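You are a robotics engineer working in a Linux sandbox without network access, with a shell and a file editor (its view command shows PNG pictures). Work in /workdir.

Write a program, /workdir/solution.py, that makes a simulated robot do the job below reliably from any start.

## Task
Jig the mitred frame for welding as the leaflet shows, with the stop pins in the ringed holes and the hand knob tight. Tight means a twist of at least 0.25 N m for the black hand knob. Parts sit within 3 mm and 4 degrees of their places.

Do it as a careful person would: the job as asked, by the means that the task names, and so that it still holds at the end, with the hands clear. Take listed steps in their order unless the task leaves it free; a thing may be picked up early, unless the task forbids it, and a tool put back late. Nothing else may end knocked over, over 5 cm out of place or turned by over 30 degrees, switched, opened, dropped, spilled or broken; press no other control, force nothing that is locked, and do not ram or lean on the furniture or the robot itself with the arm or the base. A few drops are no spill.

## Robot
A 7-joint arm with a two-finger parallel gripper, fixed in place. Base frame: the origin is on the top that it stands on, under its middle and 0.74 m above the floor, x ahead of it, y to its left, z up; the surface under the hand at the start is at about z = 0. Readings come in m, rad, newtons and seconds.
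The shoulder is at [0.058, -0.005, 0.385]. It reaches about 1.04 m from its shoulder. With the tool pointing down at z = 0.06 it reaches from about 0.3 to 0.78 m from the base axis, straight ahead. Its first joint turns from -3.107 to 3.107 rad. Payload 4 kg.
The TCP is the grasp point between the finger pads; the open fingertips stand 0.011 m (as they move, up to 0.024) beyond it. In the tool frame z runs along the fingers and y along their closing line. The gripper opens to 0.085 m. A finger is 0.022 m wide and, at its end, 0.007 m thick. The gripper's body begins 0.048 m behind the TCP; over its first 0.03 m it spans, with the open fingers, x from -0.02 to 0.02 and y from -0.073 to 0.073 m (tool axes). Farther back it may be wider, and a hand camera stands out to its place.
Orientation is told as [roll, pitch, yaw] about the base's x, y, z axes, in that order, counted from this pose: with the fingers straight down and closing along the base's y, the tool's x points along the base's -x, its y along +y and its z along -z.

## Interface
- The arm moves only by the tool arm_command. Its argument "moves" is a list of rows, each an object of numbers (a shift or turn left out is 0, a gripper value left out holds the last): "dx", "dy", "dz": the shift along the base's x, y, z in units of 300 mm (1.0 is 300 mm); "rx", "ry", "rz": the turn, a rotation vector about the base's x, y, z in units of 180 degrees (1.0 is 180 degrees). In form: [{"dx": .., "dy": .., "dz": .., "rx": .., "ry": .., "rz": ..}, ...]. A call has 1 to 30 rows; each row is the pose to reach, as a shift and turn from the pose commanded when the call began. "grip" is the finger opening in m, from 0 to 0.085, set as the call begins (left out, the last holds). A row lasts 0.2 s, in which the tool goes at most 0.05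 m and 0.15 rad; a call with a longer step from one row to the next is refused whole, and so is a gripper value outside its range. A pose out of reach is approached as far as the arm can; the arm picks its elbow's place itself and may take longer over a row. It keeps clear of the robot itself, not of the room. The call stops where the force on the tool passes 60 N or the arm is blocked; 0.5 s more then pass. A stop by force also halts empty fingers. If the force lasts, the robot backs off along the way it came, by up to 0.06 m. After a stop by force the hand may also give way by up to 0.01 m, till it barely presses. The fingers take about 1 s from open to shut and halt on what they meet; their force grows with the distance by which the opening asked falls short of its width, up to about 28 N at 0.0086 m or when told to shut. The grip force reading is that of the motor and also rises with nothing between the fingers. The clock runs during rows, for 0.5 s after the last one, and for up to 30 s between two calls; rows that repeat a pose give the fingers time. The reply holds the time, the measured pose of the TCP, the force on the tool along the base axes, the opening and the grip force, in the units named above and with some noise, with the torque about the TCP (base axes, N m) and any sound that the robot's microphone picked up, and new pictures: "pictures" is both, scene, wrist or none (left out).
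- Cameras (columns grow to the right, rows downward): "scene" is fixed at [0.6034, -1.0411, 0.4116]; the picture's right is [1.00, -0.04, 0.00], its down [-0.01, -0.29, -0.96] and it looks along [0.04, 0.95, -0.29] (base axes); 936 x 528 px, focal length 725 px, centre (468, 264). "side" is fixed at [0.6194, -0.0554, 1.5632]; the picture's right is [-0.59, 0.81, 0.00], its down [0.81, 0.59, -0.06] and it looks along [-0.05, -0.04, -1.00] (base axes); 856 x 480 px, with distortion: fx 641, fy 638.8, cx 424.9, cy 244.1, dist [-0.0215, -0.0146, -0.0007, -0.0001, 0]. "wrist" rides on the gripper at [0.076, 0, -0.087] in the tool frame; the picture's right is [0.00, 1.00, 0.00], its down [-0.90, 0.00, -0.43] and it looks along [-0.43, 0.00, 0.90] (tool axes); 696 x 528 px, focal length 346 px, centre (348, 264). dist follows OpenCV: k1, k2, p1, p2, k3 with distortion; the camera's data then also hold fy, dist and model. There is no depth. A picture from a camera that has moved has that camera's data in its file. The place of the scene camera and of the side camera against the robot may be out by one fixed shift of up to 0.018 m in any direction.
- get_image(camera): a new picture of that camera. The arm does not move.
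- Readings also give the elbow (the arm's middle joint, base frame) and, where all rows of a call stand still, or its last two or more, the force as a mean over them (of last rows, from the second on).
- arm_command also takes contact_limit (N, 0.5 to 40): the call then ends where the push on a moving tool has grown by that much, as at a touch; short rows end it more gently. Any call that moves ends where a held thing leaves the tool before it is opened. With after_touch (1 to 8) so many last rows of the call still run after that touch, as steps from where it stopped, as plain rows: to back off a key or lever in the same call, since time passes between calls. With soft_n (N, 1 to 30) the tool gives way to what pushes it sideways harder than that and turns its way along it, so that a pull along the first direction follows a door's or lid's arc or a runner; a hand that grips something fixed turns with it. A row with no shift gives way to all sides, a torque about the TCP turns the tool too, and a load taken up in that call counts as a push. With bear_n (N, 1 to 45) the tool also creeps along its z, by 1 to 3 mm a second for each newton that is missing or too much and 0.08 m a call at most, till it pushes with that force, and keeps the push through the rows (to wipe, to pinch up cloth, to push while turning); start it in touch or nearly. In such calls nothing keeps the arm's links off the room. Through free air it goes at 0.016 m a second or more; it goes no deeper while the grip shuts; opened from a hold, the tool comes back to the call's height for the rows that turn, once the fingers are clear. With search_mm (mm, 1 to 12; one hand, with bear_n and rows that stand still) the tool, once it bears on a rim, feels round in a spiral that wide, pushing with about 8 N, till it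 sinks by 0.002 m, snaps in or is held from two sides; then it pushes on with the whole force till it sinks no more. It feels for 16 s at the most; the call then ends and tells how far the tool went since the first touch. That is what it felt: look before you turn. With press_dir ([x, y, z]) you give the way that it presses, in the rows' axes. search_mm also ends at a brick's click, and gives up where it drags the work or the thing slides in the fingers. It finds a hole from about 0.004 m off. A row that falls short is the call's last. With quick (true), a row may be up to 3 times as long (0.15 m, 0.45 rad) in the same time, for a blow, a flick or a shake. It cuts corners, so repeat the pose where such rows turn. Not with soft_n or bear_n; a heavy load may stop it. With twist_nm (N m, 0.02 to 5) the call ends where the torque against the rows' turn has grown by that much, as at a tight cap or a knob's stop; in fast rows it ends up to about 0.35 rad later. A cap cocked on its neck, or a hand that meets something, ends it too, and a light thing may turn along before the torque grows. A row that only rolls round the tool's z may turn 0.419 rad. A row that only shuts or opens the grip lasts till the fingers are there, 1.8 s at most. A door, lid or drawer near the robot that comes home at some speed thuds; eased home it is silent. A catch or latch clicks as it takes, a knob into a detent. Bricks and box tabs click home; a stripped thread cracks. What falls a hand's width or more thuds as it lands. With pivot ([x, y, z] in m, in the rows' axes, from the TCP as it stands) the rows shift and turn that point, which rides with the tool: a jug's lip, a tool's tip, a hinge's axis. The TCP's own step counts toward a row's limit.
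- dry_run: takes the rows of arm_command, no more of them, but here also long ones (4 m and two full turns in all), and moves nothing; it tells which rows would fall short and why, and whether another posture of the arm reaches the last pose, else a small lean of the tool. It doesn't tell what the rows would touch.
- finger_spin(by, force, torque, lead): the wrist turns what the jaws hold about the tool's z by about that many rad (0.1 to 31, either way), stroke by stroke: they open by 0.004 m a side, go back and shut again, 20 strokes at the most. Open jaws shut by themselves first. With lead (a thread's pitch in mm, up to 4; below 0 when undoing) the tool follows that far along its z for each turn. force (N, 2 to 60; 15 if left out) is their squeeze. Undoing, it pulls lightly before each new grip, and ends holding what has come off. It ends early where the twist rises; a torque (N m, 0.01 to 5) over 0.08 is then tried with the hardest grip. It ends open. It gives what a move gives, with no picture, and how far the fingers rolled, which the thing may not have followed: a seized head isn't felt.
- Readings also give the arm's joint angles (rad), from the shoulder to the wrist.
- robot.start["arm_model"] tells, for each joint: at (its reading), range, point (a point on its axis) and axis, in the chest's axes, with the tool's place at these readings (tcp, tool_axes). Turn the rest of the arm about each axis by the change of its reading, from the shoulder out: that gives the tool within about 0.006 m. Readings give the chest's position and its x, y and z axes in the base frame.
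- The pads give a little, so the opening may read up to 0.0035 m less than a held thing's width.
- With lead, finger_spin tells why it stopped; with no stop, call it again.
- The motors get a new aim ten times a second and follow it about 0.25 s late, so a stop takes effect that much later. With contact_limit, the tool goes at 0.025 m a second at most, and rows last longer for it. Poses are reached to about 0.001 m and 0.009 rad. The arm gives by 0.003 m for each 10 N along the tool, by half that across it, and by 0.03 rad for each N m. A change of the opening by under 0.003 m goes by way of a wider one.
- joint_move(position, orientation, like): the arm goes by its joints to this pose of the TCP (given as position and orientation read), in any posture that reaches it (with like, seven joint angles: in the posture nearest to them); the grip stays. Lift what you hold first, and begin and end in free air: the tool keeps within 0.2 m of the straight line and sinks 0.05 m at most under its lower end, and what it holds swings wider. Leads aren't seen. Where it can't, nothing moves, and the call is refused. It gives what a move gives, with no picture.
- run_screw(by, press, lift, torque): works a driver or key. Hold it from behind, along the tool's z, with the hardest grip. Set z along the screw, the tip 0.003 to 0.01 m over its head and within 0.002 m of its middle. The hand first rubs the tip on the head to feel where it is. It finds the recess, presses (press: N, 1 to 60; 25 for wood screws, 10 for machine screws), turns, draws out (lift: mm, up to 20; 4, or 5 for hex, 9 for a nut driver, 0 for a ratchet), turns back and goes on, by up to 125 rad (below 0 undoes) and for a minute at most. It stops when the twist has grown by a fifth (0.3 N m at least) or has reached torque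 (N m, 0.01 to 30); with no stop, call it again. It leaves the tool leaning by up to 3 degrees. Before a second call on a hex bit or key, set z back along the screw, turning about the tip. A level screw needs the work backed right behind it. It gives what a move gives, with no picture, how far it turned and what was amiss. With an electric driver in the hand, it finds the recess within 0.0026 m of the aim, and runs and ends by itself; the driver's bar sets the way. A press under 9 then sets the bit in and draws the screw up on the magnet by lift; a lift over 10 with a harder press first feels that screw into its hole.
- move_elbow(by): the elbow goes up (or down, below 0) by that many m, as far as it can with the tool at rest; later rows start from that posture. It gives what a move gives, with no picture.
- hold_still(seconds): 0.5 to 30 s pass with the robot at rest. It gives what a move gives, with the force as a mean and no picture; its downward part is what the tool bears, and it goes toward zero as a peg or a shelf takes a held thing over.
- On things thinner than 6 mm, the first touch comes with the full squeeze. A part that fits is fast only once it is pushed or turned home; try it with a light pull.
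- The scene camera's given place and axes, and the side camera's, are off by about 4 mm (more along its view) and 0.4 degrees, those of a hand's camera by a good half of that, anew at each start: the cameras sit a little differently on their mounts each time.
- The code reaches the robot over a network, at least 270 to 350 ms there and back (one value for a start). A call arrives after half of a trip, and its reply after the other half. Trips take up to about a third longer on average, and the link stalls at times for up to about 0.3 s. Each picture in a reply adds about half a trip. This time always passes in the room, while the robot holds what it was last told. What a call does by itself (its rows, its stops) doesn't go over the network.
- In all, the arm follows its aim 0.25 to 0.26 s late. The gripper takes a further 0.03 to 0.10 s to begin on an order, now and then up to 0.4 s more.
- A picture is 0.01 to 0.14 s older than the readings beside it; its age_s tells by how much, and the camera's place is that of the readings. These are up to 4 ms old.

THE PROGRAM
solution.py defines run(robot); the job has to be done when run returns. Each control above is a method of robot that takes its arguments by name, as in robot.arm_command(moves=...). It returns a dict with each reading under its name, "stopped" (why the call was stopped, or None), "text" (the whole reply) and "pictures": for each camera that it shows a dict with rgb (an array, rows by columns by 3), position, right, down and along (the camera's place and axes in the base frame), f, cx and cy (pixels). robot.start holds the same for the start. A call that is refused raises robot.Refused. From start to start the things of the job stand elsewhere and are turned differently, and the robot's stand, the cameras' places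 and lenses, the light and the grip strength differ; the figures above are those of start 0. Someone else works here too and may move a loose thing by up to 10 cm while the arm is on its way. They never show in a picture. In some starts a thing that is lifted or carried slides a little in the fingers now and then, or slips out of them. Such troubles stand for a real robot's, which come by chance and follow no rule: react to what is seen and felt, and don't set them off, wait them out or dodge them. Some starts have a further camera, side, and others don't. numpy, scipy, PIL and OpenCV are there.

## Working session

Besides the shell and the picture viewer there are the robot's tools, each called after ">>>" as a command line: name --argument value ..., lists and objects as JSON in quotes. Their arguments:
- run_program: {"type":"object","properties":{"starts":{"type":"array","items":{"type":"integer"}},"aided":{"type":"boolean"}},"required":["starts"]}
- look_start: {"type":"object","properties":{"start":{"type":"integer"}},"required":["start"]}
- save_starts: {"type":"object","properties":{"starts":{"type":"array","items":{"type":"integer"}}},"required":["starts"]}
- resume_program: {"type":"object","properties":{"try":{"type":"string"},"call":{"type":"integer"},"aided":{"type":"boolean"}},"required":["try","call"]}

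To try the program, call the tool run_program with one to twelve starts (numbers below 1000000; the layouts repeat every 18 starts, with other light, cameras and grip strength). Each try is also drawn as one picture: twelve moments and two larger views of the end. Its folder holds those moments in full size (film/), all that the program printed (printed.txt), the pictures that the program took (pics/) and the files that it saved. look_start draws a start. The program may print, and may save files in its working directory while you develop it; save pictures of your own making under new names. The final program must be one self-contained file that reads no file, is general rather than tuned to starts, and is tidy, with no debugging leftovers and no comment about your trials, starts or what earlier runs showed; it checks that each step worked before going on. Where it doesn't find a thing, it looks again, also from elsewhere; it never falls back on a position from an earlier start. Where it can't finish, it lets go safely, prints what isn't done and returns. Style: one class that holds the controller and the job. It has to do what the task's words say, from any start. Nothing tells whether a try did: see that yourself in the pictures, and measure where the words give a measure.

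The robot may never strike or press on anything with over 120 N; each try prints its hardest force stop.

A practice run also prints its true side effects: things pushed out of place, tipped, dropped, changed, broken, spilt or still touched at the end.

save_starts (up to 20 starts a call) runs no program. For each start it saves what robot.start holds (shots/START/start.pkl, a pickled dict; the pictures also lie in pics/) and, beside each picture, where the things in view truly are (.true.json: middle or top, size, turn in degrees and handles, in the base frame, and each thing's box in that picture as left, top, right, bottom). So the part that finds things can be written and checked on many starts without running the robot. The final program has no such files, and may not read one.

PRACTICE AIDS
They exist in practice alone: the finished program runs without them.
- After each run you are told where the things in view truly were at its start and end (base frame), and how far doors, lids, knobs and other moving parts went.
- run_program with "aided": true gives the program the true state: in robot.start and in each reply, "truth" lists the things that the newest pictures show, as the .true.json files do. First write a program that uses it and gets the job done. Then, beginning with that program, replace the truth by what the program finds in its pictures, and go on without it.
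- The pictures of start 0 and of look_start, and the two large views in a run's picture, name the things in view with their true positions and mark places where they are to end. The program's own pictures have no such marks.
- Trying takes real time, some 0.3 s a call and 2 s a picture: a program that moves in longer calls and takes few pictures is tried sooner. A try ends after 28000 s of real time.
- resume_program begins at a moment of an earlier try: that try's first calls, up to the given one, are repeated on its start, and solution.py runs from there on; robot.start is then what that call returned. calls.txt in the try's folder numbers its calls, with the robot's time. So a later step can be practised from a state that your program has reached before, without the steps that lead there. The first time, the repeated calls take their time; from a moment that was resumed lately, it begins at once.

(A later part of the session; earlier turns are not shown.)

```bash
cd /workdir; cat src/d_see.py
```

```text
    # ------------------------------------------------------------ seeing

    def located(self, without=None):
        """The parts that lie at a known place, bar one."""
        return [part for part in self.parts if part is not without and part is not self.held and not part.lost]

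    def part_solids(self, without=None):
        return [solid for part in self.located(without) for solid in placed(part.pose, MODELS[part.kind].solids)]

    def solids(self, without=None):
        """All that is known to stand on the bench, bar one part."""
        return sum(self.fixtures.values(), []) + self.part_solids(without)

    def develop(self, view):
        """Give a view its camera pose, the mask of what the fingers leave clear, and its colour maps."""
        view.eye = view.hand @ self.mount
        view.clear = ~covered(view, placed(view.hand, finger_solids(view.opening)), 4)
        view.clear[[0, -1]] = view.clear[:, [0, -1]] = False
        plate = view.clear & covered(view, self.fixtures.get('plate', [])[:1], 0)
        view.masks, view.maps = colour_maps(view.rgb, self.tint, plate)

    def find_plate(self, views):
        """Match the pattern of the ringed holes to the rings in the views."""
        centres = np.reshape([centre for view in views for centre in ring_centres(view, PLATE_TOP)], (-1, 2))
        best = 3.0
        for yaw in np.radians(np.arange(0, 180, 1.5) if len(centres) else []):
            pattern = RINGED_HOLES @ turn(Z * yaw)[:2, :2].T
            places = (centres[:, None] - pattern).reshape(-1, 2)
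            misses = np.linalg.norm((places[:, None] + pattern)[:, :, None] - centres, axis=-1).min(-1)
            scores = np.exp(-(misses / 0.008) ** 2).sum(1)
            if scores.max() > best:
                best, pose = scores.max(), shift(*places[scores.argmax()], PLATE_TOP) @ turn(Z * yaw)
                self.plate = pose if pose[:2, 1] @ pose[:2, 3] > 0 else pose @ turn(Z * np.pi)
        if self.plate is None:
            raise Trouble('the plate was not found')

    def calibrate(self, views):
        """Refine the plate's pose and the camera's mounting together, on the rings."""
        spread, total = np.r_[0.01, 0.01, 0.002, 0.05, [0.002] * 3, [0.004] * 3], np.zeros(10)
        screens = STAND + self.fixtures.get('leaflet', [])
        for reach in (0.004, 0.003, 0.002, 0.0015, 0.0015):
            rows, misses, grains = [], [], []
            for view in views:
                points, directions, miss, grain, _ = edges(view, MODELS['plate'].hulls, 'ring', self.plate, reach, screens)
                axes = view.eye[:3, :3]
                rows.append(np.c_[directions, np.cross(points - self.plate[:3, 3], directions)[:, 2],
                                  -directions @ axes, -np.cross(points - view.eye[:3, 3], directions) @ axes])
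                misses.append(miss)
                grains.append(grain)
            step = robust_step(np.vstack(rows), np.hstack(misses), np.hstack(grains), reach, spread, total)
            total += step
            self.plate = moved(self.plate, np.r_[step[:3], 0, 0, step[3]])
            self.mount = self.mount @ shift(*step[4:7]) @ turn(step[7:])
            for view in views:
                view.eye = view.hand @ self.mount
        self.table = self.plate[2, 3] - PLATE_TOP
        self.fixtures['plate'] = placed(self.plate, MODELS['plate'].solids)

    def find_leaflet(self, views):
        """Find the leaflet, which leans behind the plate."""
        bench = self.plate @ shift(z=-PLATE_TOP)
        ballots = [votes(view, 'pale', STAND + self.fixtures['plate'], []) for view in views]
        ticks = np.linspace(-1, 1, 6)
        inside = np.array([(0.198 * x, 0.14 * y, 0) for x in ticks for y in ticks])
        around = np.array([(0.225 * x, 0.167 * y, 0) for x in ticks for y in ticks if max(abs(x), abs(y)) == 1])
        places = np.array(list(product(np.arange(-0.5, 0.5, 0.015), np.arange(0.15, 0.5, 0.015), [0])))
        guesses = []
        for yaw in np.radians(np.arange(-30, 31, 4)):
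            points = apply(turn(Z * yaw) @ LEAFLET_FACE, np.r_[inside, around])
            found = evidence(views, ballots, apply(bench, places[:, None] + points))
            scores = found[:, :len(inside)].mean(1) - found[:, len(inside):].mean(1)
            guesses.append((scores.max(), bench @ shift(*places[scores.argmax()]) @ turn(Z * yaw)))
        score, pose = max(guesses, key=lambda guess: guess[0])
        if score < 0.6:
            raise Trouble('the leaflet was not found')
        self.leaflet = fit(views, MODELS['leaflet'].hulls, 'pale', pose, LEVEL, 0.015, self.fixtures['plate'])[0]
        self.fixtures['leaflet'] = placed(self.leaflet, MODELS['leaflet'].solids)

    def find_bench(self, views):
        """Outline the table top. A wall rises from its edge behind the leaflet."""
        grid = np.insert(lattice((-0.3, -1.2), (1.3, 1.2), 0.01), 2, self.table, -1)
        ballots = [votes(view, 'table', [], self.solids()) for view in views]
        wood = cv2.morphologyEx(np.uint8(evidence(views, ballots, grid) > 0.3), cv2.MORPH_OPEN, np.ones((3, 3)))
        bench = self.plate @ shift(z=-PLATE_TOP)
        under = distance(grid, placed(bench, [box((-0.25, -0.2, -0.01), (0.25, 0.2, 0.01))])) < 0
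        labels = cv2.connectedComponents(wood | under)[1]
        top = grid[labels == labels[under][0]]
        self.bench = cv2.convexHull(np.float32(top[:, :2]))[:, 0]
        wall = apply(inverse(bench), top)[:, 1].max() - 0.01
        self.fixtures['wall'] = placed(bench, [box((-1.5, wall, 0), (1.5, wall + 0.3, 1.2))])

    def lookalikes(self, colour, without=None, rings=True):
        """What is known to have this colour, bar one part."""
        solids = [solid for part in self.located(without) if colour in (MODELS[part.kind].colour, 'black')
                  for solid in placed(part.pose, MODELS[part.kind].solids)]
        if rings and colour in ('brass', 'black'):
            solids += placed(self.plate, [post(0.017, -0.001, 0, *hole) for hole in RINGED_HOLES])
        return solids

    def sifted(self, views, kind, without=None, rings=True):
        """The views less the places where a part would merge with a thing of its own colour. Tubes keep a dark seam."""
        if kind in TUBES:
            return views
        return [apart(view, self.lookalikes(MODELS[kind].colour, without, rings)) for view in views]

    def ballots(self, views, colour, on_plate=False):
        """The views' votes for a further thing of this colour; the look of what is already known doesn't count."""
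        fixed = [solid for name, solids in self.fixtures.items() if name != 'wall' and not on_plate for solid in solids]
        screens = fixed + self.part_solids()
        lookalikes = self.lookalikes(colour) + self.fixtures['leaflet'] + (STAND if on_plate else [])
        mask = 'knob' if colour == 'black' else 'bright' if colour == 'steel' and on_plate else colour
        return [votes(view, mask, lookalikes + ([] if colour in ('brass', 'red') else fixed), screens) for view in views]

    def measure_flat(self, views, kind, pose, screens):
        """Fit a part without changing its height or tilt."""
        shape = shape_at(kind, pose)
        pose, share, seen = fit(views, shape.hulls, shape.colour, pose, LEVEL, 0.005, screens)
        return by_mitres(views, kind, pose, screens) if kind in TUBES else pose, share, seen

    def grounded(self, kind, pose):
        """The nearest pose in which a part lies flat on something."""
        flat = levelled(kind, pose)
        lowest = apply(flat, MODELS[kind].skin)[:, 2].min() - self.table
        return shift(z=min(MODELS[kind].floors, key=lambda z: abs(z - lowest)) - lowest) @ flat

    def sunk(self, kind, pose):
        return apply(pose, MODELS[kind].skin)[:, 2].min() < self.table - 0.005

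    def measure(self, views, kind, pose, screens, reach=0.007):
        """Fit a part as lying flat on what is under it, unless a tilted pose suits the pictures clearly better."""
        shape = shape_at(kind, pose)
        free = fit(views, shape.hulls, shape.colour, pose, PITCHED if kind in TUBES else FREE, reach, screens, pose[:3, :3])
        if tumbled(kind, pose):
            kept = fit(views, shape.hulls, shape.colour, pose, LEVEL, reach, screens)
            return free if free[1] > kept[1] + 0.15 and not self.sunk(kind, free[0]) else kept
        flat = self.measure_flat(views, kind, self.grounded(kind, free[0]), screens)
        tilted = np.ptp(apply(free[0], shape.core) - apply(levelled(kind, free[0]), shape.core), axis=0).max() > 0.004
        better = flat[1] < 0.7 and free[1] > flat[1] + (0.15 if tilted else 0.3)
        return free if better and not self.sunk(kind, free[0]) else flat

    def shows_mitres(self, tube, views):
        """Whether a tube's mitres show where they should, or can't as both ends butt against other tubes."""
        mitres = MODELS[tube.kind].hulls
        return (distance(apply(tube.pose, mitres[0]), self.part_solids(tube)).max() < 0.012
                or end_share(views, mitres, tube.pose, self.solids(tube)) > 0.55)

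    def refit_tube(self, tube, views):
        """Fit a tube anew from many starts, also as lying on its side."""
        mitres, screens, fits = MODELS[tube.kind].hulls, self.solids(tube), []
        self.noted3(end_share(views, mitres, tube.pose, screens))
        looks = [(mitres, spin) for spin in spins(2)]
        looks += [([face(mitres[0][:, 0].max() - cut, 0.0113, 0.0123)], np.eye(4)) for cut in (0, 0.0226)]
        lies = [(self.grounded(tube.kind, tube.pose), LEVEL)] + [(tube.pose @ turn(Y * pitch), PITCHED) for pitch in (0, 0.2, -0.2)]
        for (hulls, spin), (lie, spread), slide in product(looks, lies, np.linspace(-0.036, 0.036, 7)):
            start = lie @ shift(slide) @ spin
            pose, share, _ = fit(views, hulls, 'steel', start, spread, 0.007, screens, start[:3, :3])
            if not self.sunk(tube.kind, pose):
                merit = share + 0.5 * end_share(views, hulls, pose, screens) + 0.1 * (spread is LEVEL)
                fits.append((merit + 0.04 * (hulls is mitres), pose, hulls is not mitres))
        self.fits_ = fits
        (_, tube.pose, tube.on_side), tube.slot = max(fits, key=lambda one: one[0]), None
        if not tube.on_side:
            tube.slot = self.slot_of(tube.kind, tube.pose)

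    def noted3(self, *a):
        pass

    def lacking(self, kind):
        return MODELS[kind].count - sum(part.kind == kind for part in self.parts)

    def candidates(self, views, kind, near):
        """Rough poses at which the votes suggest a part: on the table, on the plate or on top of the frame."""
        top = apply(self.plate, 1.12 * face(0.175, 0.125, 0)[[0, 2, 3, 1]])[:, :2]
        for area, floors in ((self.bench, [0.0]), (top, [z for z in MODELS[kind].floors if z >= PLATE_TOP])):
            ballots = self.ballots(views, MODELS[kind].colour, area is top)
            for floor, (size, heights, rests) in product(np.add(floors, self.table), RESTS[kind]):
                places = footprints(views, ballots, size, np.add(heights, floor), area, near)
                for place, rest in product(islice(places, self.lacking(kind) + (1 if kind == 'knob' else 3)), rests):
                    yield shift(z=floor) @ place @ rest

    def seek(self, views, near=None, guesses=()):
        """Add to the model the parts that it lacks and that the views show, anywhere or near a place."""
        for kind in filter(self.lacking, PARTS):
            shape, screens, finds = MODELS[kind], self.solids(), []
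            ballots, sifted = self.ballots(views, shape.colour), self.sifted(views, kind)
            starts = [guess.pose for guess in guesses if guess.kind == kind] + list(self.candidates(views, kind, near))
            slots = [self.slot_pose(kind, slot) for slot in self.open_slots(kind)]
            starts += [pose for pose in slots if self.support(views, kind, pose)[0] > 0.8]
            beyond = shape.core.mean(0) + np.outer((-1, 1), X * np.ptp(shape.core[:, 0]) * 0.85)
            for start in starts:
                pose, share, seen = self.measure(sifted, kind, start, screens)
                share *= min(0.6 + 0.4 * seen, 1)
                overrun = np.maximum(evidence(views, ballots, apply(pose, beyond)), 0).mean() * (kind != 'pin')
                finds.append((share * self.support(views, kind, pose)[0] - 0.6 * overrun, pose))
            for merit, pose in sorted(finds, key=lambda find: -find[0]):
                core = apply(pose, shape.core)
                inside = np.mean((distance(core, self.solids()) < 0) | blocked(pose[:3, 3] + Z, core, STAND))
                if self.lacking(kind) and merit > max(0.35, (0.65 - 0.1 * self.scans) * (kind == 'knob')) and inside < 0.3:
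                    share, seen = self.support(self.sifted(views, kind, rings=False), kind, pose)
                    if share > 0.75 and seen > 0.4:
                        self.parts.append(SimpleNamespace(kind=kind, pose=pose, slot=self.slot_of(kind, pose), lost=False, put_off=False, on_side=False, share=merit))
        for part in self.parts:
            if part.kind == 'bridge' and 0.013 < part.pose[2, 3] - self.table < 0.021 and part.pose[2, 2] > 0.99:
                self.fixtures.setdefault('cradle', placed(part.pose, CRADLE))

    def support(self, views, kind, pose, without=None):
        """The share of the visible core of a part at this pose that has its colour, and how many views' worth is visible."""
        def hits(colour, core, own=()):
            core, screens, found = apply(pose, core), self.solids(without) + placed(pose, own), []
            for view in views:
                pixels = project(view, core)[0]
                visible = sample(view.clear, pixels) & ~blocked(view.eye[:3, 3], core, screens)
                found += list(sample(view.masks[colour], pixels)[visible])
            return found

        shape = shape_at(kind, pose)
        found = hits(shape.colour, shape.core, shape.solids[1:] if tumbled(kind, pose) else ())
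        hub = hits('hub', lathe((0.0075, -0.012), (0.0075, -0.007)), shape.solids[:1]) if tumbled(kind, pose) else []
        return min(np.mean(found or 0), np.mean(hub + [True] * 10)), len(found) / len(shape.core)

    def find_rack(self, views):
        ballots = self.ballots(views, 'brown')
        size, heights, (rest,) = RESTS['rack'][0]
        for place in islice(footprints(views, ballots, size, heights, self.bench, cell=0.005), 3):
            pose, share, _ = fit(views, MODELS['rack'].hulls, 'brown', shift(z=self.table) @ place @ rest, LEVEL, 0.012,
                                 self.solids())
            if share > 0.35:
                self.fixtures['rack'] = placed(pose, MODELS['rack'].solids)
                return


    def find_clutter(self, views):
        """Box whatever else lies on the table, so that it is left alone."""
        grid = np.insert(lattice(self.bench.min(0), self.bench.max(0), 0.004), 2, self.table + 0.008, -1)
        ballots = [votes(view, 'table', [], STAND) for view in views]
        other = ((evidence(views, ballots, grid) < -0.9) & (inset(self.bench, grid) > 0.03)
                 & (distance(grid, self.solids()) > 0.05))
        count, labels = cv2.connectedComponents(cv2.morphologyEx(np.uint8(other), cv2.MORPH_OPEN, np.ones((3, 3))))
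        self.fixtures['clutter'] = []
        for blob in (grid[labels == label] for label in range(1, count)):
            centre, size, angle = cv2.minAreaRect(np.float32(blob[:, :2]))
            if len(blob) > 40 and max(size) < 0.2:
                pose = shift(*centre, self.table + 0.011) @ turn(Z * np.radians(angle))
                self.fixtures['clutter'].append((pose, np.r_[np.divide(size, 2) + 0.004, 0.011], 0.0))
```

```bash
cd /workdir; cat src/e_move.py src/f_look.py
```

```text
    # ------------------------------------------------------------ moving

    def call(self, control, **arguments):
        """Use one of the robot's controls and keep its readings. Gives why it was stopped, if it was."""
        try:
            self.reading = getattr(self.robot, control)(**arguments)
        except self.robot.Refused as refusal:
            raise Trouble(f'{control} was refused: {refusal}') from None
        stopped = self.reading['stopped']
        if self.held and ('left the tool' in (stopped or '') or not self.grips(self.held)):
            part, self.held = self.held, None
            part.pose, part.lost = self.pose @ self.hold, True
            raise Trouble(f'the {part.kind} slipped from the fingers')
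        if control != 'move_elbow' and any(key.startswith('out of reach') for key in self.reading):
            raise Trouble('the arm fell short')
        return stopped

    def grips(self, part):
        return abs(self.reading['width'] - self.width) < HANDLING[part.kind].play

    def rows(self, poses):
        """The rows that lead through these poses; turns go on past half a circle without a jump."""
        steps = np.array([difference(self.pose, pose) for pose in poses])
        for last, step in zip(steps[:, 3:], steps[1:, 3:]):
            if np.linalg.norm(step - last) > np.pi:
                step -= 2 * np.pi * unit(step)
        return [dict(zip(('dx', 'dy', 'dz', 'rx', 'ry', 'rz'), row)) for row in (steps / np.repeat((0.3, np.pi), 3)).tolist()]

    def follow(self, poses, **options):
        return self.call('arm_command', moves=self.rows(poses), **options)

    def line(self, target, stride=0.015, **options):
        """Go straight to a pose near by. Gives why the move was stopped, if it was."""
        step, count = difference(self.pose, target), min(1 + int(effort(self.pose, target) / stride), 29)
        return self.follow([moved(self.pose, step * min(i / count, 1)) for i in range(1, max(count, 2) + 1)], **options)

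    def settle(self, target, tolerance=0.0007):
        """Trim away the arm's tracking error."""
        for gain in (1.0, 0.8, 0.7, 0.6, 0.6):
            error = difference(self.pose, target)
            if np.linalg.norm(error * (1, 1, 0.5, 0.06, 0.06, 0.08)) < tolerance:
                return
            self.line(moved(self.pose, gain * error))

    def creep(self, target):
        """Go to a pose by a way that should be free, and stop at any touch."""
        while True:
            share = min(1.0, 0.022 / max(effort(self.pose, target), 1e-6))
            if self.line(moved(self.pose, difference(self.pose, target) * share), contact_limit=6):
                return effort(self.pose, target) < 0.003
            if share == 1.0:
                return True

    def open_to(self, opening):
        self.follow([self.pose] * 2, grip=opening)

    def moving_points(self, opening=None):
        """The skin of the hand and of what it holds, in the tool frame."""
        points = hand_skin(round(self.reading['width'] if opening is None else opening, 3))
        if self.held:
            points = np.r_[points, np.insert(apply(self.hold, MODELS[self.held.kind].skin), 3, 0, 1)]
        return points

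    def room(self, poses, points, solids):
        """The least clearance of points that ride through these poses."""
        cloud = np.vstack([np.c_[apply(pose, points[:, :3]), points[:, 3]] for pose in poses])
        return clearance(cloud, solids, self.table)

    def route(self, target, points):
        """The polar corners of a free way to the target: up, round the robot, and down. None if there is none."""
        start, end, solids = polar(self.pose), polar(target), self.solids()
        tightest = min(self.room([self.pose], points, solids), self.room([target], points, solids))
        if effort(self.pose, target) < 0.02 and tightest > 0:
            return np.array([start, end])
        for extra, tucked in product((0, 0.02, 0.04, 0.07, 0.11, 0.16, 0.22, 0.28), range(3)):
            stops = np.array([start, start, start, end, end, end])
            stops[1:5, 2] = max(start[2], end[2]) + extra
            if tucked:
                stops[2:4, 1], stops[2:4, 3:5] = np.clip(min(start[1], end[1]), 0.3, 0.36), 0
            if tucked > 1:
                stops[[1, 4], 1] = np.clip(stops[[1, 4], 1], 0.29, 0.69)
            legs = [leg(a, b, 0.016) for a, b in zip(stops, stops[1:])]
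            if (np.isfinite(strain(np.array(sum(legs[1:], []))[::-1][:-4])).all()
                    and self.room(sum(legs[1:4], []), points, solids) > 0.012
                    and self.room(legs[0] + legs[4], points, solids) > min(0.008, tightest - 0.001)):
                return stops
        return None

    def sweep(self, stops, **options):
        """Drive through polar corners, easing into each."""
        stride, batch = (0.034 if self.held else 0.043), []
        for start, end in zip(stops, stops[1:]):
            pieces = np.linspace(start, end, 2 + len(leg(start, end, stride, True)) // 26)
            for poses in (leg(a, b, stride, True) for a, b in zip(pieces, pieces[1:]) if np.abs(a - b).max() > 1e-4):
                if len(batch) + len(poses) > 28:
                    self.drive(batch, **options)
                    batch = []
                batch += poses
        self.drive(batch or [self.pose], **options)

    def drive(self, poses, **options):
        stopped = self.follow(poses + poses[-1:], **options)
        if stopped:
            raise Trouble(f'a free move was stopped: {stopped}')

    def travel(self, target, opening=None):
        stops = self.route(target, np.r_[self.moving_points(), self.moving_points(opening)] if opening else self.moving_points())
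        if stops is None:
            raise Trouble('no free way was found')
        self.sweep(stops, **({} if opening is None else {'grip': opening}))

    def feasible(self, stops):
        """Whether the robot itself expects to get through these polar places."""
        poses = [pose for a, b in zip([polar(self.pose), *stops], stops) if np.abs(a - b).max() > 1e-4 for pose in leg(a, b, 0.12)]
        try:
            return not poses or 'would fall short' not in self.robot.dry_run(moves=self.rows(poses[:30]))
        except self.robot.Refused:
            return True

    def unwind(self, place):
        """Rise over everything and go by the joints to a high polar place, with the elbow up and the wrist unturned."""
        rise = polar(self.pose)
        rise[2] = place[2]
        rise[1], rise[3:5] = np.clip(rise[1], 0.26, 0.6), rise[3:5] * (rise[3] > 0)
        self.line(shift(z=np.clip(0.2 - self.pose[2, 3], 0, 0.1)) @ self.pose, 0.03)
        with suppress(Trouble):
            self.sweep([polar(self.pose), rise], grip=0.0)
        pose = from_polar(*place)
        if self.call('joint_move', position=pose[:3, 3].tolist(), like=[float(place[0]), 0.1, 0, 1.9, 0, 1.1, 0],
                     orientation=Rotation.from_matrix((pose @ DOWN)[:3, :3]).as_euler('xyz').tolist()):
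            raise Trouble('the arm could not unwind')

    def keep_posture(self):
        """Keep the elbow up and the wrist unturned, as the reach is reckoned for that."""
        if abs(np.prod(np.sin(self.reading['joint angles'][1:3]))) > 0.2:
            self.call('move_elbow', by=0.2)
        joints = self.reading['joint angles']
        if abs(joints[4]) > 1.9 or abs(joints[2]) > 1.6:
            self.unwind([np.clip(polar(self.pose)[0], -1.1, 1.1), 0.34, 0.375, 0, 0, 0])
    # ------------------------------------------------------------ looking

    def take_view(self):
        self.follow([self.pose], pictures='wrist')
        picture = self.reading['pictures']['wrist']
        view = SimpleNamespace(rgb=picture['rgb'], hand=self.pose, f=picture['f'],
                               centre=np.array([picture['cx'], picture['cy']]), opening=self.reading['width'])
        if self.tint is not None:
            self.develop(view)
        return view

    def look_at(self, points, span, earlier=(), without=None, rolls=np.radians(np.arange(-135, 136, 45))):
        """Take a view of the points from that far, and from a side that the earlier views lack. A bar's sides lie across it."""
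        centre, solids, options = points.mean(0), self.solids(without), []
        _, extents, axes = np.linalg.svd(points - centre, full_matrices=False)
        across = np.eye(3) - np.outer(axes[0], axes[0]) * (extents[0] > 4 * extents[1])
        leans = [(0, 0), (0.55, 0), (0.7, 0), (-0.55, 0)] + [0.33 * spin[:2, 0] for spin in spins(8)]
        for lean, roll in product(leans, rolls):
            eye = from_polar(heading(centre - SHOULDER), 0, 0, *lean, roll) @ self.mount
            ray = eye[:3, :3] @ unit(Z - 0.15 * Y)
            eye[:3, 3] = centre - span * ray
            tool = eye @ inverse(self.mount)
            if np.isfinite(strain(tool)):
                x, y, z = apply(inverse(eye), points).T
                hidden = (blocked(eye[:3, 3], points, solids + placed(tool, finger_solids(self.reading['width'])))
                          | (np.abs(x) > 0.93 * z) | (np.abs(y) > 0.7 * z))
                alike = sum(np.exp((unit(across @ ray) @ unit(across @ (centre - view.eye[:3, 3])) - 1) / 0.1) for view in earlier)
                travel = effort(self.pose, tool) + abs(polar(tool)[5] - polar(self.pose)[5]) / 6
                options.append((travel + 0.4 * strain(tool) + 1.5 * (1 + ray[2]) + 3 * hidden.mean() + 1.5 * alike, tool))
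        for _, tool in sorted(options, key=lambda option: option[0])[:25]:
            if self.room([tool], self.moving_points(), self.solids()) > 0.02:
                stops = self.route(tool, self.moving_points())
                if stops is not None and self.feasible(stops):
                    self.sweep(stops)
                    return self.take_view()
        raise Trouble('no place to look from was found')

    def scan(self):
        """Take views all round the bench from above anything that stands on it, each time from other places."""
        side = 1 if self.pose[1, 3] > 0 else -1
        azimuths = np.radians((-48, -16, 16, 48) if self.scans % 2 else (-64, -32, 0, 32, 64))
        rings = ((0.42, 0.375, -0.15), (0.46, 0.375, 0.45)) if self.scans % 2 else ((0.305, 0.375, 0.0), (0.33, 0.35, 0.57))
        places = [np.array([sense * side * azimuth, *ring[:2], ring[2], 0, 0])
                  for ring, sense in zip(rings, (-1, 1)) for azimuth in azimuths]
        self.scans += 1
        self.unwind(places[0])
        views = []
        for place in places:
            self.sweep([polar(self.pose), place])
            views.append(self.take_view())
        return views

    def survey(self):
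        """Build the model of the bench."""
        self.parts, self.fixtures = [], {'stand': STAND}
        views = self.scan()
        self.tint = table_tint([view.rgb for view in views])
        for view in views:
            self.develop(view)
        self.find_plate(views)
        self.calibrate(views)
        self.find_leaflet(views)
        self.find_bench(views)
        rings = apply(self.plate, np.insert(RINGED_HOLES, 2, 0, 1))
        for roll in np.radians((120, 40, -40, -120)):
            views.append(self.look_at(rings, 0.29, rolls=[roll, 0.75 * roll]))
        self.calibrate(views)
        self.find_rack(views)
        self.seek(views)
        if not any(map(self.lacking, PARTS)):
            self.find_clutter(views)

    def forget(self, part):
        self.parts = [other for other in self.parts if other is not part]

    def forget_missing(self, views):
        """Drop from the model the loose parts whose places the views show to be empty."""
        for part in self.parts:
            share, seen = self.support(views, part.kind, part.pose, part)
            if part.slot is None and share < 0.6 and seen > 0.5:
                self.forget(part)

    def inspect(self, part):
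        """Look at a part's place from two sides and find anew what lies there.

        Gives the part as it was found, or None, and the views.
        """
        shape, views = MODELS[part.kind], []
        points = apply(part.pose, np.vstack(shape.hulls))
        if part.lost:
            points = np.r_[points[:, :2].mean(0), self.table + 0.03] + face(0.08, 0.08, 0)
        for _ in range(2):
            views.append(self.look_at(points, 0.3 if part.lost else 0.2 + 0.3 * np.ptp(shape.skin[:, 0]), views, part))
        self.forget(part)
        self.forget_missing(views)
        known = len(self.parts)
        self.seek(views, part.pose[:2, 3], [part])
        found = min((other for other in self.parts[known:] if other.kind == part.kind),
                    key=lambda other: np.linalg.norm(other.pose[:3, 3] - part.pose[:3, 3]), default=None)
        if found and found.kind in TUBES and not self.shows_mitres(found, views):
            self.refit_tube(found, views)
        return found, views

    def search(self):
        """Look all over the bench for the parts that are missing."""
        views = self.scan()
        self.forget_missing(views)
        self.seek(views)

    def see_held(self):
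        """Measure whether the held part has slid or swung between the fingers."""
        kind, shape = self.held.kind, shape_at(self.held.kind, self.pose @ self.hold)
        view, = self.sifted([self.take_view()], kind)
        hulls = [apply(inverse(PADS) @ self.hold, hull) for hull in shape.hulls]
        best, merit = None, 0.4
        for slide, swing in product((0, 0.007, -0.007), np.radians((0, 12, -12, 28, -28))):
            start = self.pose @ PADS @ shift(slide) @ turn(Y * swing)
            pose, share, _ = fit([view], hulls, shape.colour, start, IN_HAND, 0.005, (), self.pose[:3, :3])
            share *= self.support([view], kind, pose @ inverse(PADS) @ self.hold)[0]
            if share > merit:
                best, merit = inverse(self.pose) @ pose, share + 0.1
        self.noted2(best, merit)
        if best is not None and np.any(np.abs(difference(PADS, best)[[0, 2, 4]]) > (0.0015, 0.002, 0.05)):
            self.hold = best @ inverse(PADS) @ self.hold

    def noted2(self, *a):
        pass
```

```bash
cd /workdir; sed -n 1,290p src/g_job.py
```

```text
    # ------------------------------------------------------------ handling

    def fits(self, tool, opening, solids, ways):
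        """Whether the open hand has room at a pose and on the given ways out of it."""
        points = hand_skin(round(opening, 3))
        return (self.room([tool], points, solids) > 0.0015
                and self.room([shift(*(way * back)) @ tool for way in ways for back in (0.012, 0.026, 0.04, STAND_OFF)],
                              points, solids) > 0.0015)

    def way_out(self, kind, pose, tool, width, solids):
        """The least level shift after which a gripped part can be lifted, as from under the plate's rim."""
        own, hand = np.insert(apply(inverse(tool) @ pose, MODELS[kind].skin), 3, 0, 1), hand_skin(width)
        beside = [solid for solid in solids if self.room([tool], own, [solid]) > -0.004]
        needed = min(self.room([tool], own, beside), 0.002) - 0.001
        steps = [np.zeros(3)] + [length * spin[:3, 0] for length in (0.0025, 0.006, 0.012, 0.022, 0.035) for spin in spins(12)]
        for margin, step in product((0.0025, 0), steps):
            slide = [shift(*(step * share)) @ tool for share in (0.3, 0.65, 1)]
            lift = [shift(z=z) @ slide[-1] for z in np.arange(0.007, 0.06, 0.007)]
            if (self.room(slide, own, beside) > needed and self.room(lift, own, beside) > needed + margin
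                    and self.room(slide + lift, hand, solids) > 0.001):
                return step
        return None

    def targets(self, part, goals, costs=None):
        """How awkward each grip is at the best of a part's goals, and the best goal at which a grip has room.

        Goals that come with costs are mere places to set it down, for which a rough grip will do.
        """
        how, solids = HANDLING[part.kind], self.solids(part)
        places = np.reshape(goals, (-1, 1, 4, 4)) @ how.tools
        rough, costs = costs is not None, strain(places) + (0 if costs is None else costs[:, None])
        if part.kind == 'knob' and any(map(self.on_stud, goals)):
            costs[places[..., 2, 2] > -0.999] = np.inf

        @lru_cache(maxsize=None)
        def goal_for(grip):
            for index in ranked(costs[:, grip])[:60]:
                tool = places[index, grip]
                if self.fits(tool, how.widths[grip] + RELEASE, solids, (Z, -tool[:3, 2])):
                    return goals[index]

        return SimpleNamespace(costs=costs.min(0, initial=np.inf), goal_for=goal_for, rough=rough)

    def grip_room(self, tool, width, opening, solids):
        """The least room that the hand has as it comes to a grip and shuts."""
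        way = [tool @ shift(z=-back) for back in (0.012, 0.026, 0.04, STAND_OFF)]
        room = self.room([tool], hand_skin(opening), solids)
        if room > -0.004:
            room = min(room, self.room(way, hand_skin(opening), solids), self.room([tool], hand_skin(width), solids) + 0.0003)
        return room if np.isfinite(strain(np.array([tool, way[-1]]))).all() else -1.0

    def eased(self, tool, width, opening, solids):
        """A grip shifted and turned a little about the pads, to where the hand has the most room."""
        def varied(change):
            return (tool @ PADS @ shift(0.004 * change[0], 0, 0.003 * change[1]) @ turn(change[2:] * (0.1, 0.15, 0.1))
                    @ inverse(PADS))

        best = minimize(lambda change: -self.grip_room(varied(change), width, opening, solids), np.zeros(5), method='Nelder-Mead',
                        bounds=[(-1, 1), (-0.4, 1), (-1, 1), (-1, 1), (-1, 1)],
                        options={'initial_simplex': 0.4 * np.eye(6, 5, -1), 'maxfev': 120})
        return varied(best.x), -best.fun

    def roomy_grips(self, part, pose, targets):
        """Yield (pose as gripped, grip, tool pose, cost) for the grips that have room, easiest first.

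        Where a rough grip will do, the nearest misses follow, eased into the room that there is.
        """
        how, solids, misses = HANDLING[part.kind], self.solids(part), []
        starts = pose @ how.turns
        tools = starts[:, None] @ how.tools
        costs = strain(tools) + how.costs + targets.costs
        for failure in self.failures:
            costs += 0.6 * np.exp(-np.sum(((tools - failure)[..., :3, :] * (2, 2, 2, 40)) ** 2, (-1, -2)))
        for start, grip in zip(*np.unravel_index(ranked(costs), costs.shape)):
            room = self.grip_room(tools[start, grip], how.widths[grip], how.openings[grip], solids)
            if room > 0.0015:
                yield starts[start], grip, tools[start, grip], costs[start, grip]
            elif room > -0.004 and targets.rough:
                misses.append((0.0005 * costs[start, grip] - room, start, grip))
        for _, start, grip in islice((miss for miss in sorted(misses) if targets.goal_for(miss[2]) is not None), 12):
            tool, room = self.eased(tools[start, grip], how.widths[grip], how.openings[grip], solids)
            if room > 0.0012:
                yield starts[start], grip, tool, costs[start, grip]

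    def plans(self, part, pose, targets):
        """Yield, easiest first, the grips that suit both a part at this pose and one of its targets."""
        how, stuck = HANDLING[part.kind], 0
        for start, grip, tool, cost in self.roomy_grips(part, pose, targets):
            if targets.goal_for(grip) is not None:
                slide = self.way_out(part.kind, pose, tool, how.widths[grip], self.solids(part))
                if slide is not None:
                    yield SimpleNamespace(start=start, tool=tool, before=tool @ shift(z=-STAND_OFF), width=how.widths[grip],
                                          opening=how.openings[grip], slide=slide, goal=targets.goal_for(grip), cost=cost)
                stuck += slide is None
                if stuck > 25:
                    return

    def plan(self, part, targets):
        """The easiest grip on a part that the robot itself expects to get through with, or None."""
        for plan in islice(self.plans(part, part.pose, targets), 25):
            place = plan.goal @ inverse(plan.start) @ plan.tool
            if self.feasible(polar(np.array([plan.before, plan.tool, shift(z=0.08) @ plan.tool, shift(z=0.06) @ place, place]))):
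                return plan
        return None

    def confirm(self, part, views):
        """Look once more from close by, as the part may have been moved meanwhile.

        Where it was doubted before and yet found again, the views from farther off are trusted.
        """
        view, pose = self.take_view(), part.pose
        if not part.on_side:
            pose = self.measure(self.sifted(views + [view], part.kind, part), part.kind, pose, self.solids(part), 0.004)[0]
        share, seen = self.support([view], part.kind, part.pose, part)
        if (share > 0.75 or seen < 0.2) and np.linalg.norm((pose - part.pose)[:3, 3]) < 0.006:
            part.pose = pose
        elif sum(np.linalg.norm((doubt - part.pose)[:3, 3]) < 0.012 for doubt in self.doubts) < 2:
            self.doubts.append(part.pose)
            raise Trouble(f'the {part.kind} is no longer where it was')

    def reach_for(self, part, views, targets):
        """Put the open fingers round a part so that it can be taken to one of its targets. Gives the plan, or None."""
        plan = self.plan(part, targets)
        if plan is None:
            return None
        self.travel(plan.before, plan.opening)
        self.confirm(part, views)
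        plan = self.plan(part, targets)
        if plan is None:
            return None
        self.failures.append(plan.tool)
        if effort(self.pose, plan.before) > 0.004 or abs(self.reading['width'] - plan.opening) > 0.002:
            self.travel(plan.before, plan.opening)
        self.settle(plan.before, (plan.opening - plan.width) / 6)
        self.engaged = True
        if not self.creep(plan.tool):
            raise Trouble(f'the fingers met something on the way to the {part.kind}')
        self.settle(plan.tool)
        self.hold, self.width = inverse(plan.tool) @ plan.start, plan.width
        self.hold[[0, 2], 3] = (inverse(self.pose) @ plan.start)[[0, 2], 3]
        return plan

    def take_hold(self, part):
        self.follow([self.pose], grip=0.0)
        if not self.grips(part):
            raise Trouble(f'the fingers did not close on the {part.kind}')
        self.failures.pop()
        self.held, part.slot = part, None

    def pick(self, part, views, targets):
        """Grip and lift a part so that it can be taken to one of its targets. Gives that goal, or None if no grip suits."""
        plan = self.reach_for(part, views, targets)
        if plan is None:
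            return None
        self.take_hold(part)
        if plan.slide.any():
            self.creep(shift(*plan.slide) @ shift(z=0.001) @ self.pose)
        if not self.creep(shift(z=0.021) @ self.pose):
            raise Trouble(f'the {part.kind} caught on something')
        self.line(shift(z=0.04) @ self.pose)
        return plan.goal

    def put(self, goal, way_in):
        """Bring the held part down on a goal by touch."""
        kind = self.held.kind
        sag = 0.008 if kind in TUBES else 0.0035

        def tool_at(outward, up):
            return shift(z=up) @ goal @ shift(y=outward) @ inverse(self.hold)

        def standing_proud():
            return (self.pose @ self.hold)[2, 3] - goal[2, 3]

        self.travel(tool_at(*way_in[0]))
        for _ in range(3 if kind in SEEN_IN_HAND else 1):
            if kind in SEEN_IN_HAND:
                self.see_held()
            self.settle(tool_at(*way_in[0]), 0.0015)
            if all(self.creep(tool_at(*offsets)) for offsets in way_in[1:]):
                self.settle(tool_at(*way_in[-1]), 0.0005)
                self.line(shift(z=-way_in[-1][1] - 0.007) @ self.pose, contact_limit=7)
            if standing_proud() > sag and kind not in TUBES:
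                self.follow([self.pose] * 4, bear_n=10, search_mm=4, press_dir=[0, 0, -1])
            if standing_proud() < sag:
                return
            self.line(shift(z=way_in[0][1] - standing_proud()) @ self.pose)
        raise Trouble(f'the {kind} would not go down')

    def nudge(self, part, views, goal):
        """Slide a tube that lies almost in its slot the rest of the way. Gives whether it could be gripped."""
        if self.reach_for(part, views, self.targets(part, [goal])) is None:
            return False
        self.nudges += 1
        self.take_hold(part)
        self.settle(goal @ shift(y=-0.0003, z=0.0005) @ inverse(self.hold), 0.0004)
        return True

    def let_go(self):
        """Open the fingers on a part that is down."""
        part, self.held = self.held, None
        part.pose = self.pose @ self.hold
        self.open_to(self.reading['width'] + RELEASE)

    def back_off(self):
        self.engaged = False
        self.creep(self.pose @ shift(z=-0.02))
        self.line(self.pose @ shift(z=0.02 - STAND_OFF))

    def free_spots(self, part):
        """Poses near by in which a part would rest with room all round, and how awkward its way on from each is."""
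        how, solids, own = HANDLING[part.kind], self.solids(part), np.insert(MODELS[part.kind].skin, 3, 0, 1)
        grid = np.insert(lattice(self.bench.min(0), self.bench.max(0), 0.05), 2, self.table + 0.03, -1).reshape(-1, 3)
        radius, away = (np.hypot(*(grid - place)[:, :2].T) for place in (SHOULDER, part.pose[:3, 3]))
        usable = (inset(self.bench, grid) > 0.1) & (abs(radius - 0.47) < 0.15) & (distance(grid, solids) > 0.07) & (away > 0.08)
        slots, spots, costs = self.targets(part, self.goals(part.kind)), [], []
        for place in grid[ranked(np.where(usable, away, np.inf))]:
            for spin, rest in product(spins(12), how.rests):
                spot = shift(*place[:2], self.table) @ spin @ rest
                if clearance(np.c_[apply(spot, own[:, :3]), own[:, 3]], solids, -1, 0.04) > 0.035:
                    onward = next(self.plans(part, spot, slots), None) if np.abs(rest[2, :3]).max() > 0.99 else None
                    spots.append(spot)
                    costs.append(onward.cost if onward else 5.0)
            if len(spots) > 50 * len(how.rests):
                break
        turns = how.turns[::max(len(how.turns) // 4, 1)]
        return [spot @ spin for spot in spots for spin in turns], np.repeat(costs, len(turns))

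    def set_down(self, goal):
        self.put(goal, SET_DOWN)
        self.let_go()
        self.back_off()

    def hardship(self, part, pose):
        """Roughly how hard a part would be to grip at a pose, for want of reach or of room."""
        how, radius = HANDLING[part.kind], np.hypot(*(pose[:3, 3] - SHOULDER)[:2])
        plain = np.flatnonzero(how.openings == how.openings[0])[::2]
        tools = (pose @ how.turns[::3])[:, None] @ how.tools[plain]
        costs = strain(tools) + how.costs[plain]
        tools, costs = tools[np.isfinite(costs)], costs[np.isfinite(costs)]
        if len(costs):
            room = rough_room(tools, how.openings[0], self.solids(part), self.table - 0.005)
            costs += 200 * np.maximum(0.005 - room, 0)
        return np.min(costs, initial=4.0) + 6 * max(radius - 0.72, 0.22 - radius, 0)

    def shoves(self, part):
        """Level pushes, best first, as (point pushed, direction, length, the part's likely pose after it).

        A bar is pushed lengthwise, or else near an end, where it swings round rather than rolls over.
        """
        shape, solids, options = MODELS[part.kind], self.solids(part), []
        own, size = np.insert(shape.skin + 0.001 * part.pose[2, :3], 3, 0, 1), np.ptp(shape.skin[:, 0])
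        needed = min(self.room([part.pose], own, solids), 0.004) - 0.0015
        lengthwise = turn(Z * heading(part.pose[:3, 2 if part.kind == 'pin' else 0]))
        levers = {0: (0.99, 1), size / 2 - 0.035: (0, 0.3), 0.035 - size / 2: (0, 0.3)} if size > 0.1 else {0: (0, 1)}
        for spin, lever in product(spins(24), levers):
            way, pose, ends = (lengthwise @ spin)[:3, 0], part.pose, []
            if levers[lever][0] <= abs(spin[0, 0]) <= levers[lever][1]:
                for length in np.arange(0.01, 0.175 if size > 0.1 else 0.085, 0.01):
                    arm = lever * unit(pose[:3, 0] * (1, 1, 0))
                    swing = np.cross(arm, 0.01 * way) / (lever ** 2 + (0.36 * size) ** 2)
                    pose = moved(pose, np.r_[0.01 * way - np.cross(swing, arm), swing])
                    if (abs(way @ unit(arm)) > 0.6 or inset(self.bench, pose[:3, 3]) < 0.06
                            or self.room([pose], own, solids) < needed):
                        break
                    ends.append((apply(part.pose, lever * X), way, length, pose))
            ends = [(3 * end[2] + self.hardship(part, end[3]), *end) for end in ends[2::2]]
            options += sorted(ends, key=lambda end: end[0])[:2]
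        return [option[1:] for option in sorted(options, key=lambda option: option[0])]

    def pusher(self, part, point, way, length):
        """The tool poses between which the shut fingers make a push, from just clear of the part on. None if none will do."""
        shape, hand, solids = MODELS[part.kind], hand_skin(0.0), self.solids(part)
        heights, body, backs = apply(part.pose, shape.skin)[:, 2], placed(part.pose, shape.solids), np.arange(0.2, 0, -0.003)
        behind = point - way * backs[np.argmax(distance(point - np.outer(backs, way), body) < 0.012)]
        tools = turn(Z * heading(point - SHOULDER)) @ STANCES
        tips = face(0.011, 0.007, fingertip(0)) @ tools[:, :3, :3].transpose(0, 2, 1)
        tools[:, :3, 3] = np.c_[behind[:2] - tips.mean(1)[:, :2], heights.min() + 0.006 - tips[..., 2].min(1)]
        askew = 1 - np.abs(unit(tools[:, :2, :2].transpose(0, 2, 1)) @ way[:2]).max(1)
        tools = tools[ranked(strain(tools) + strain(shift(*(length * way)) @ tools) + 2 * askew)]
        for gone in (0, length / 2, length - 0.01):
            tools = tools[rough_room(shift(*(gone * way)) @ tools, 0.0, solids, self.table) > 0.001] if len(tools) else tools
        for tool in tools[:60]:
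            low = apply(tool, hand[:, :3])
            low = low[low[:, 2] < heights.max() + 0.005] - (backs[:, None, None] - 0.01) * way
            back = backs[np.argmax(distance(low, body).min(1) < 0.005) - 1] - 0.01
            path = [shift(*(way * gone)) @ tool for gone in np.linspace(-back, length + 0.006 - back, 12)]
            path = [shift(z=z) @ path[0] for z in (STAND_OFF, 0.035, 0.017)] + path
            if (np.isfinite(strain(np.array(path))).all() and self.room(path, hand, solids) > 0.001
                    and self.feasible(polar(np.array(path)[[0, 3, -1]]))):
                return path[3], path[-1]
```

```bash
cd /workdir; sed -n 290,540p src/g_job.py
```

```text
                return path[3], path[-1]
        return None

    def shove(self, part, views):
        """Push a part that can't be gripped to where it can be, with the side of the shut fingers."""
        for point, way, length, after in self.shoves(part):
            ends = self.pusher(part, point, way, length)
            if ends:
                break
        else:
            raise Trouble(f'the {part.kind} can be neither gripped nor pushed')
        self.travel(shift(z=STAND_OFF) @ ends[0], 0.0)
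        self.confirm(part, views)
        self.settle(shift(z=STAND_OFF) @ ends[0])
        if self.creep(ends[0]):
            self.line(ends[1], contact_limit=14)
            self.line(shift(*(-0.006 * way)) @ self.pose)
            part.pose = after
        self.line(shift(z=STAND_OFF) @ self.pose)

    def roll_over(self, part, views):
        """Tip a tube onto its next face, with the shut fingertips on its edge. Gives whether there was room for it."""
        own, solids = np.insert(MODELS[part.kind].skin + 0.002 * part.pose[2, :3], 3, 0, 1), self.solids(part)
        for side, spin in product((1, -1), spins(2)):
            way, top = side * unit(np.cross(Z, part.pose[:3, 0])), part.pose[:3, 3] + (0.0125 + fingertip(0)) * Z
            tool = shift(*(top + 0.0125 * way)) @ turn(Z * heading(part.pose[:3, 0])) @ spin @ DOWN
            path = np.array([shift(*(way * gone + Z * up)) @ tool for gone, up in ((0, 0.03), (0, 0), (0.033, -0.015))])
            if (abs(part.pose[2, 0]) < 0.03 and strain(path).max() < 0.6 and self.room(path, hand_skin(0.0), solids) > 0.004
                    and self.room([shift(*(0.035 * way)) @ part.pose], own, solids) > 0.001):
                self.travel(path[0], 0.0)
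                self.confirm(part, views)
                self.settle(path[0])
                if self.line(shift(z=-0.037) @ self.pose, contact_limit=4):
                    self.line(shift(*(0.033 * way)) @ self.pose, 0.001, bear_n=6, press_dir=[0, 0, -1])
                    part.pose = shift(*(0.014 * way)) @ part.pose
                self.line(shift(z=STAND_OFF) @ self.pose)
                return True
        return False

    # ------------------------------------------------------------ the job

    def slot_pose(self, kind, slot):
        return self.plate @ HANDLING[kind].slots[slot]

    def open_slots(self, kind):
        taken = [part.slot for part in self.parts if part.kind == kind]
        return [slot for slot in range(MODELS[kind].count) if slot not in taken]

    def goals(self, kind):
        return [self.slot_pose(kind, slot) @ spin for slot in self.open_slots(kind) for spin in HANDLING[kind].slot_turns]

    def leeway(self, kind):
        """How far a part may sit from its slot: tubes start with a close bound, which eases with each nudge."""
        return np.minimum(HANDLING[kind].leeway * 1.1 ** self.nudges, np.maximum(HANDLING[kind].leeway, 0.002))

    def slot_of(self, kind, pose):
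        """The open slot in which a part at this pose sits, or None. The knob counts only once it was felt to be tight."""
        for slot in self.open_slots(kind) if kind != 'knob' else ():
            error = inverse(self.slot_pose(kind, slot)) @ pose
            aligned = error[2, 2] if kind == 'pin' else abs(error[1, 1]) if kind == 'bridge' else error[1, 1]
            if np.all(np.abs(error[:3, 3]) < self.leeway(kind)) and aligned > 0.9985:
                return slot
        return None

    def loose(self):
        return [part for part in self.parts if part.slot is None]

    def fetch(self, kind):
        """Take one more part of a kind to its place, or make it easier to take."""
        loose = [part for part in self.loose() if part.kind == kind]
        if not loose:
            return self.search()
        chosen = min(loose, key=lambda part: (part.put_off, part.pose[2, 3] < self.plate[2, 3], part.pose[2, 2] > 0.9,
                                              np.linalg.norm((part.pose - self.pose)[:3, 3])))
        part, views = self.inspect(chosen)
        if part is None or part.slot is not None:
            return
        if kind == 'knob' and self.on_stud(part.pose):
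            if self.reach_for(part, views, self.targets(part, [part.pose])) is None:
                raise Trouble('the knob is out of reach')
            return self.tighten(part)
        if part.on_side:
            return self.roll_over(part, views) or self.make_room(part, views)
        goal = min(self.goals(kind), key=lambda goal: effort(part.pose, goal))
        if not (kind in TUBES and effort(part.pose, goal) < 0.012 and self.nudge(part, views, goal)):
            goal = self.pick(part, views, self.targets(part, self.goals(kind)))
            if goal is None:
                part.put_off = True
                if chosen.put_off or len(loose) == 1:
                    self.make_room(part, views)
                return
            self.put(goal, HANDLING[kind].way_in)
        self.let_go()
        if kind == 'knob':
            return self.tighten(part)
        self.back_off()
        part.pose, part.slot = goal, self.slot_of(kind, goal)
        if kind != 'pin':
            self.check(part)

    def move_aside(self, part, views):
        """Bring a part to where it can be gripped as its slot needs. Gives whether a grip was found."""
        goal = self.pick(part, views, self.targets(part, *self.free_spots(part)))
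        if goal is not None:
            self.set_down(goal)
        return goal is not None

    def within_grasp(self, part, gone, built=(), rough=True):
        """Whether a part could be lifted, if these parts were gone and those solids were there."""
        parts, self.parts = self.parts, [other for other in self.parts if not any(other is one for one in gone)]
        self.fixtures['built'] = list(built)
        anywhere = SimpleNamespace(costs=0, goal_for=lambda grip: part.pose, rough=rough)
        plan = next(self.plans(part, part.pose, anywhere), None)
        self.parts = parts
        del self.fixtures['built']
        return plan is not None

    def make_room(self, part, views):
        """Move a part that can't be taken to its slot, or else the loose part that is in the way."""
        if self.move_aside(part, views):
            return
        for other in self.loose():
            if (other is not part and distance(part.pose[:3, 3], placed(other.pose, MODELS[other.kind].solids)) < 0.11
                    and self.within_grasp(other, []) and self.within_grasp(part, [other])):
                other, views = self.inspect(other)
                return other and self.move_aside(other, views)
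        self.shove(part, views)

    def lay_out(self):
        """Move aside what would be walled in by the time it is needed."""
        for part in self.loose():
            built = [solid for kind in PARTS[:min(PARTS.index(part.kind) + 1, 3)] for slot in HANDLING[kind].slots
                     for solid in placed(self.plate @ slot, MODELS[kind].solids)]
            others = [other for other in self.parts if other is not part]
            if not self.within_grasp(part, others, built, False) and self.within_grasp(part, others):
                part, views = self.inspect(part)
                if part:
                    self.make_room(part, views)

    def check(self, part):
        """Look closely at a fitted part, and count it as loose unless it sits in its slot."""
        shape = MODELS[part.kind]
        views = [self.look_at(apply(part.pose, np.vstack(shape.hulls)), 0.17 + 0.25 * np.ptp(shape.skin[:, 0]), (), part)]
        part.pose, share, _ = self.measure_flat(self.sifted(views, part.kind, part), part.kind, part.pose, self.solids(part))
        part.share = share
        part.slot = None
        if share > 0.5 and (part.kind != 'long' or self.shows_mitres(part, views)):
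            part.slot = self.slot_of(part.kind, part.pose)

    def verify(self):
        """Look over all that is fitted, and look closely at whatever seems not to sit in its slot."""
        views = []
        for _ in range(2):
            views.append(self.look_at(apply(self.plate, face(0.15, 0.1, 0.02)), 0.27, views))
        for part in [part for part in self.parts if part.slot is not None]:
            pose, share, seen = self.measure_flat(self.sifted(views, part.kind, part), part.kind, part.pose, self.solids(part))
            off = np.abs(apply(inverse(self.slot_pose(part.kind, part.slot)), pose[:3, 3]))
            self.noted(part, pose, share, off, self.support(views, part.kind, pose, part))
            slack = 1.3 if self.open_slots('bridge') else 1.8
            if seen > 0.15 and (share < 0.4 or np.any(off > np.maximum(slack * HANDLING[part.kind].leeway, 1.2 * self.leeway(part.kind)))):
                self.inspect(part)

    def noted(self, *a):
        pass

    def on_stud(self, pose):
        place = apply(inverse(self.plate), pose[:3, 3])
        return np.hypot(*place[:2]) < 0.004 and place[2] > KNOB_HOME - 0.006

    def tighten(self, knob):
        """Run the knob, which stands between the open fingers, down the stud until it is tight."""
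        for _ in range(6):
            stopped = self.call('finger_spin', by=25, force=20, torque=0.5, lead=1.25)
            if stopped:
                break
        knob.pose = self.pose @ self.hold
        self.back_off()
        if 'twist' not in (stopped or '') or abs(knob.pose[2, 3] - self.plate[2, 3] - KNOB_HOME) > 0.005:
            raise Trouble('the knob did not come tight')
        knob.pose, knob.slot = self.plate @ shift(z=KNOB_HOME), 0

    def recover(self):
        """Get the hand empty and clear, and find what was dropped."""
        if self.held:
            self.line(shift(z=0.03) @ self.pose, contact_limit=10)
            if self.held.kind in SEEN_IN_HAND:
                self.see_held()
            self.held.pose = self.pose @ self.hold
            spots, costs = self.free_spots(self.held)
            tools = np.array(spots) @ inverse(self.hold)
            tight = [not self.fits(tool, self.width + RELEASE, self.solids(), [Z]) for tool in tools]
            self.set_down(spots[np.argmin(costs + strain(tools) + 10 * np.array(tight))])
        elif self.engaged and self.reading['finger_force'] > 5:
            self.open_to(min(self.reading['width'] + RELEASE, 0.085))
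        if self.engaged:
            self.back_off()
        for part in [part for part in self.parts if part.lost]:
            self.inspect(part)
        self.keep_posture()

    def attempt(self, step, *arguments):
        """Carry out a step, anew after any trouble."""
        for _ in range(TRIES):
            try:
                self.recover()
                return step(*arguments)
            except Trouble as trouble:
                print(f'{trouble}; trying again')
        raise Trouble('a step kept going wrong')

    def do_job(self):
        self.attempt(self.survey)
        self.attempt(self.lay_out)
        kind = PARTS[0]
        for _ in range(STEPS):
            if not self.open_slots('knob'):
                return
            if self.open_slots(kind):
                self.attempt(self.fetch, kind)
            else:
                self.attempt(self.verify)
                kind = next(filter(self.open_slots, PARTS))
        raise Trouble('too many steps were needed')

    def withdraw(self):
        """Leave the hand empty and well above the bench."""
        with suppress(Trouble):
            self.recover()
        with suppress(Trouble):
            if self.held:
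                self.line(shift(z=-0.25) @ self.pose, contact_limit=5)
                self.let_go()
            self.creep(shift(z=0.03) @ self.pose)
            self.line(shift(z=max(0.25 - self.pose[2, 3], 0)) @ self.pose, 0.03)

    def run(self):
        try:
            self.do_job()
        except Trouble as trouble:
            print(f'Giving up: {trouble}.')
        self.withdraw()
        undone = [f'{len(self.open_slots(kind))} {kind}' for kind in PARTS if self.open_slots(kind)]
        print(f'Not fitted: {", ".join(undone)}.' if undone else 'The frame is jigged and the knob is tight.')


def run(robot):
    FrameJigger(robot).run()
```

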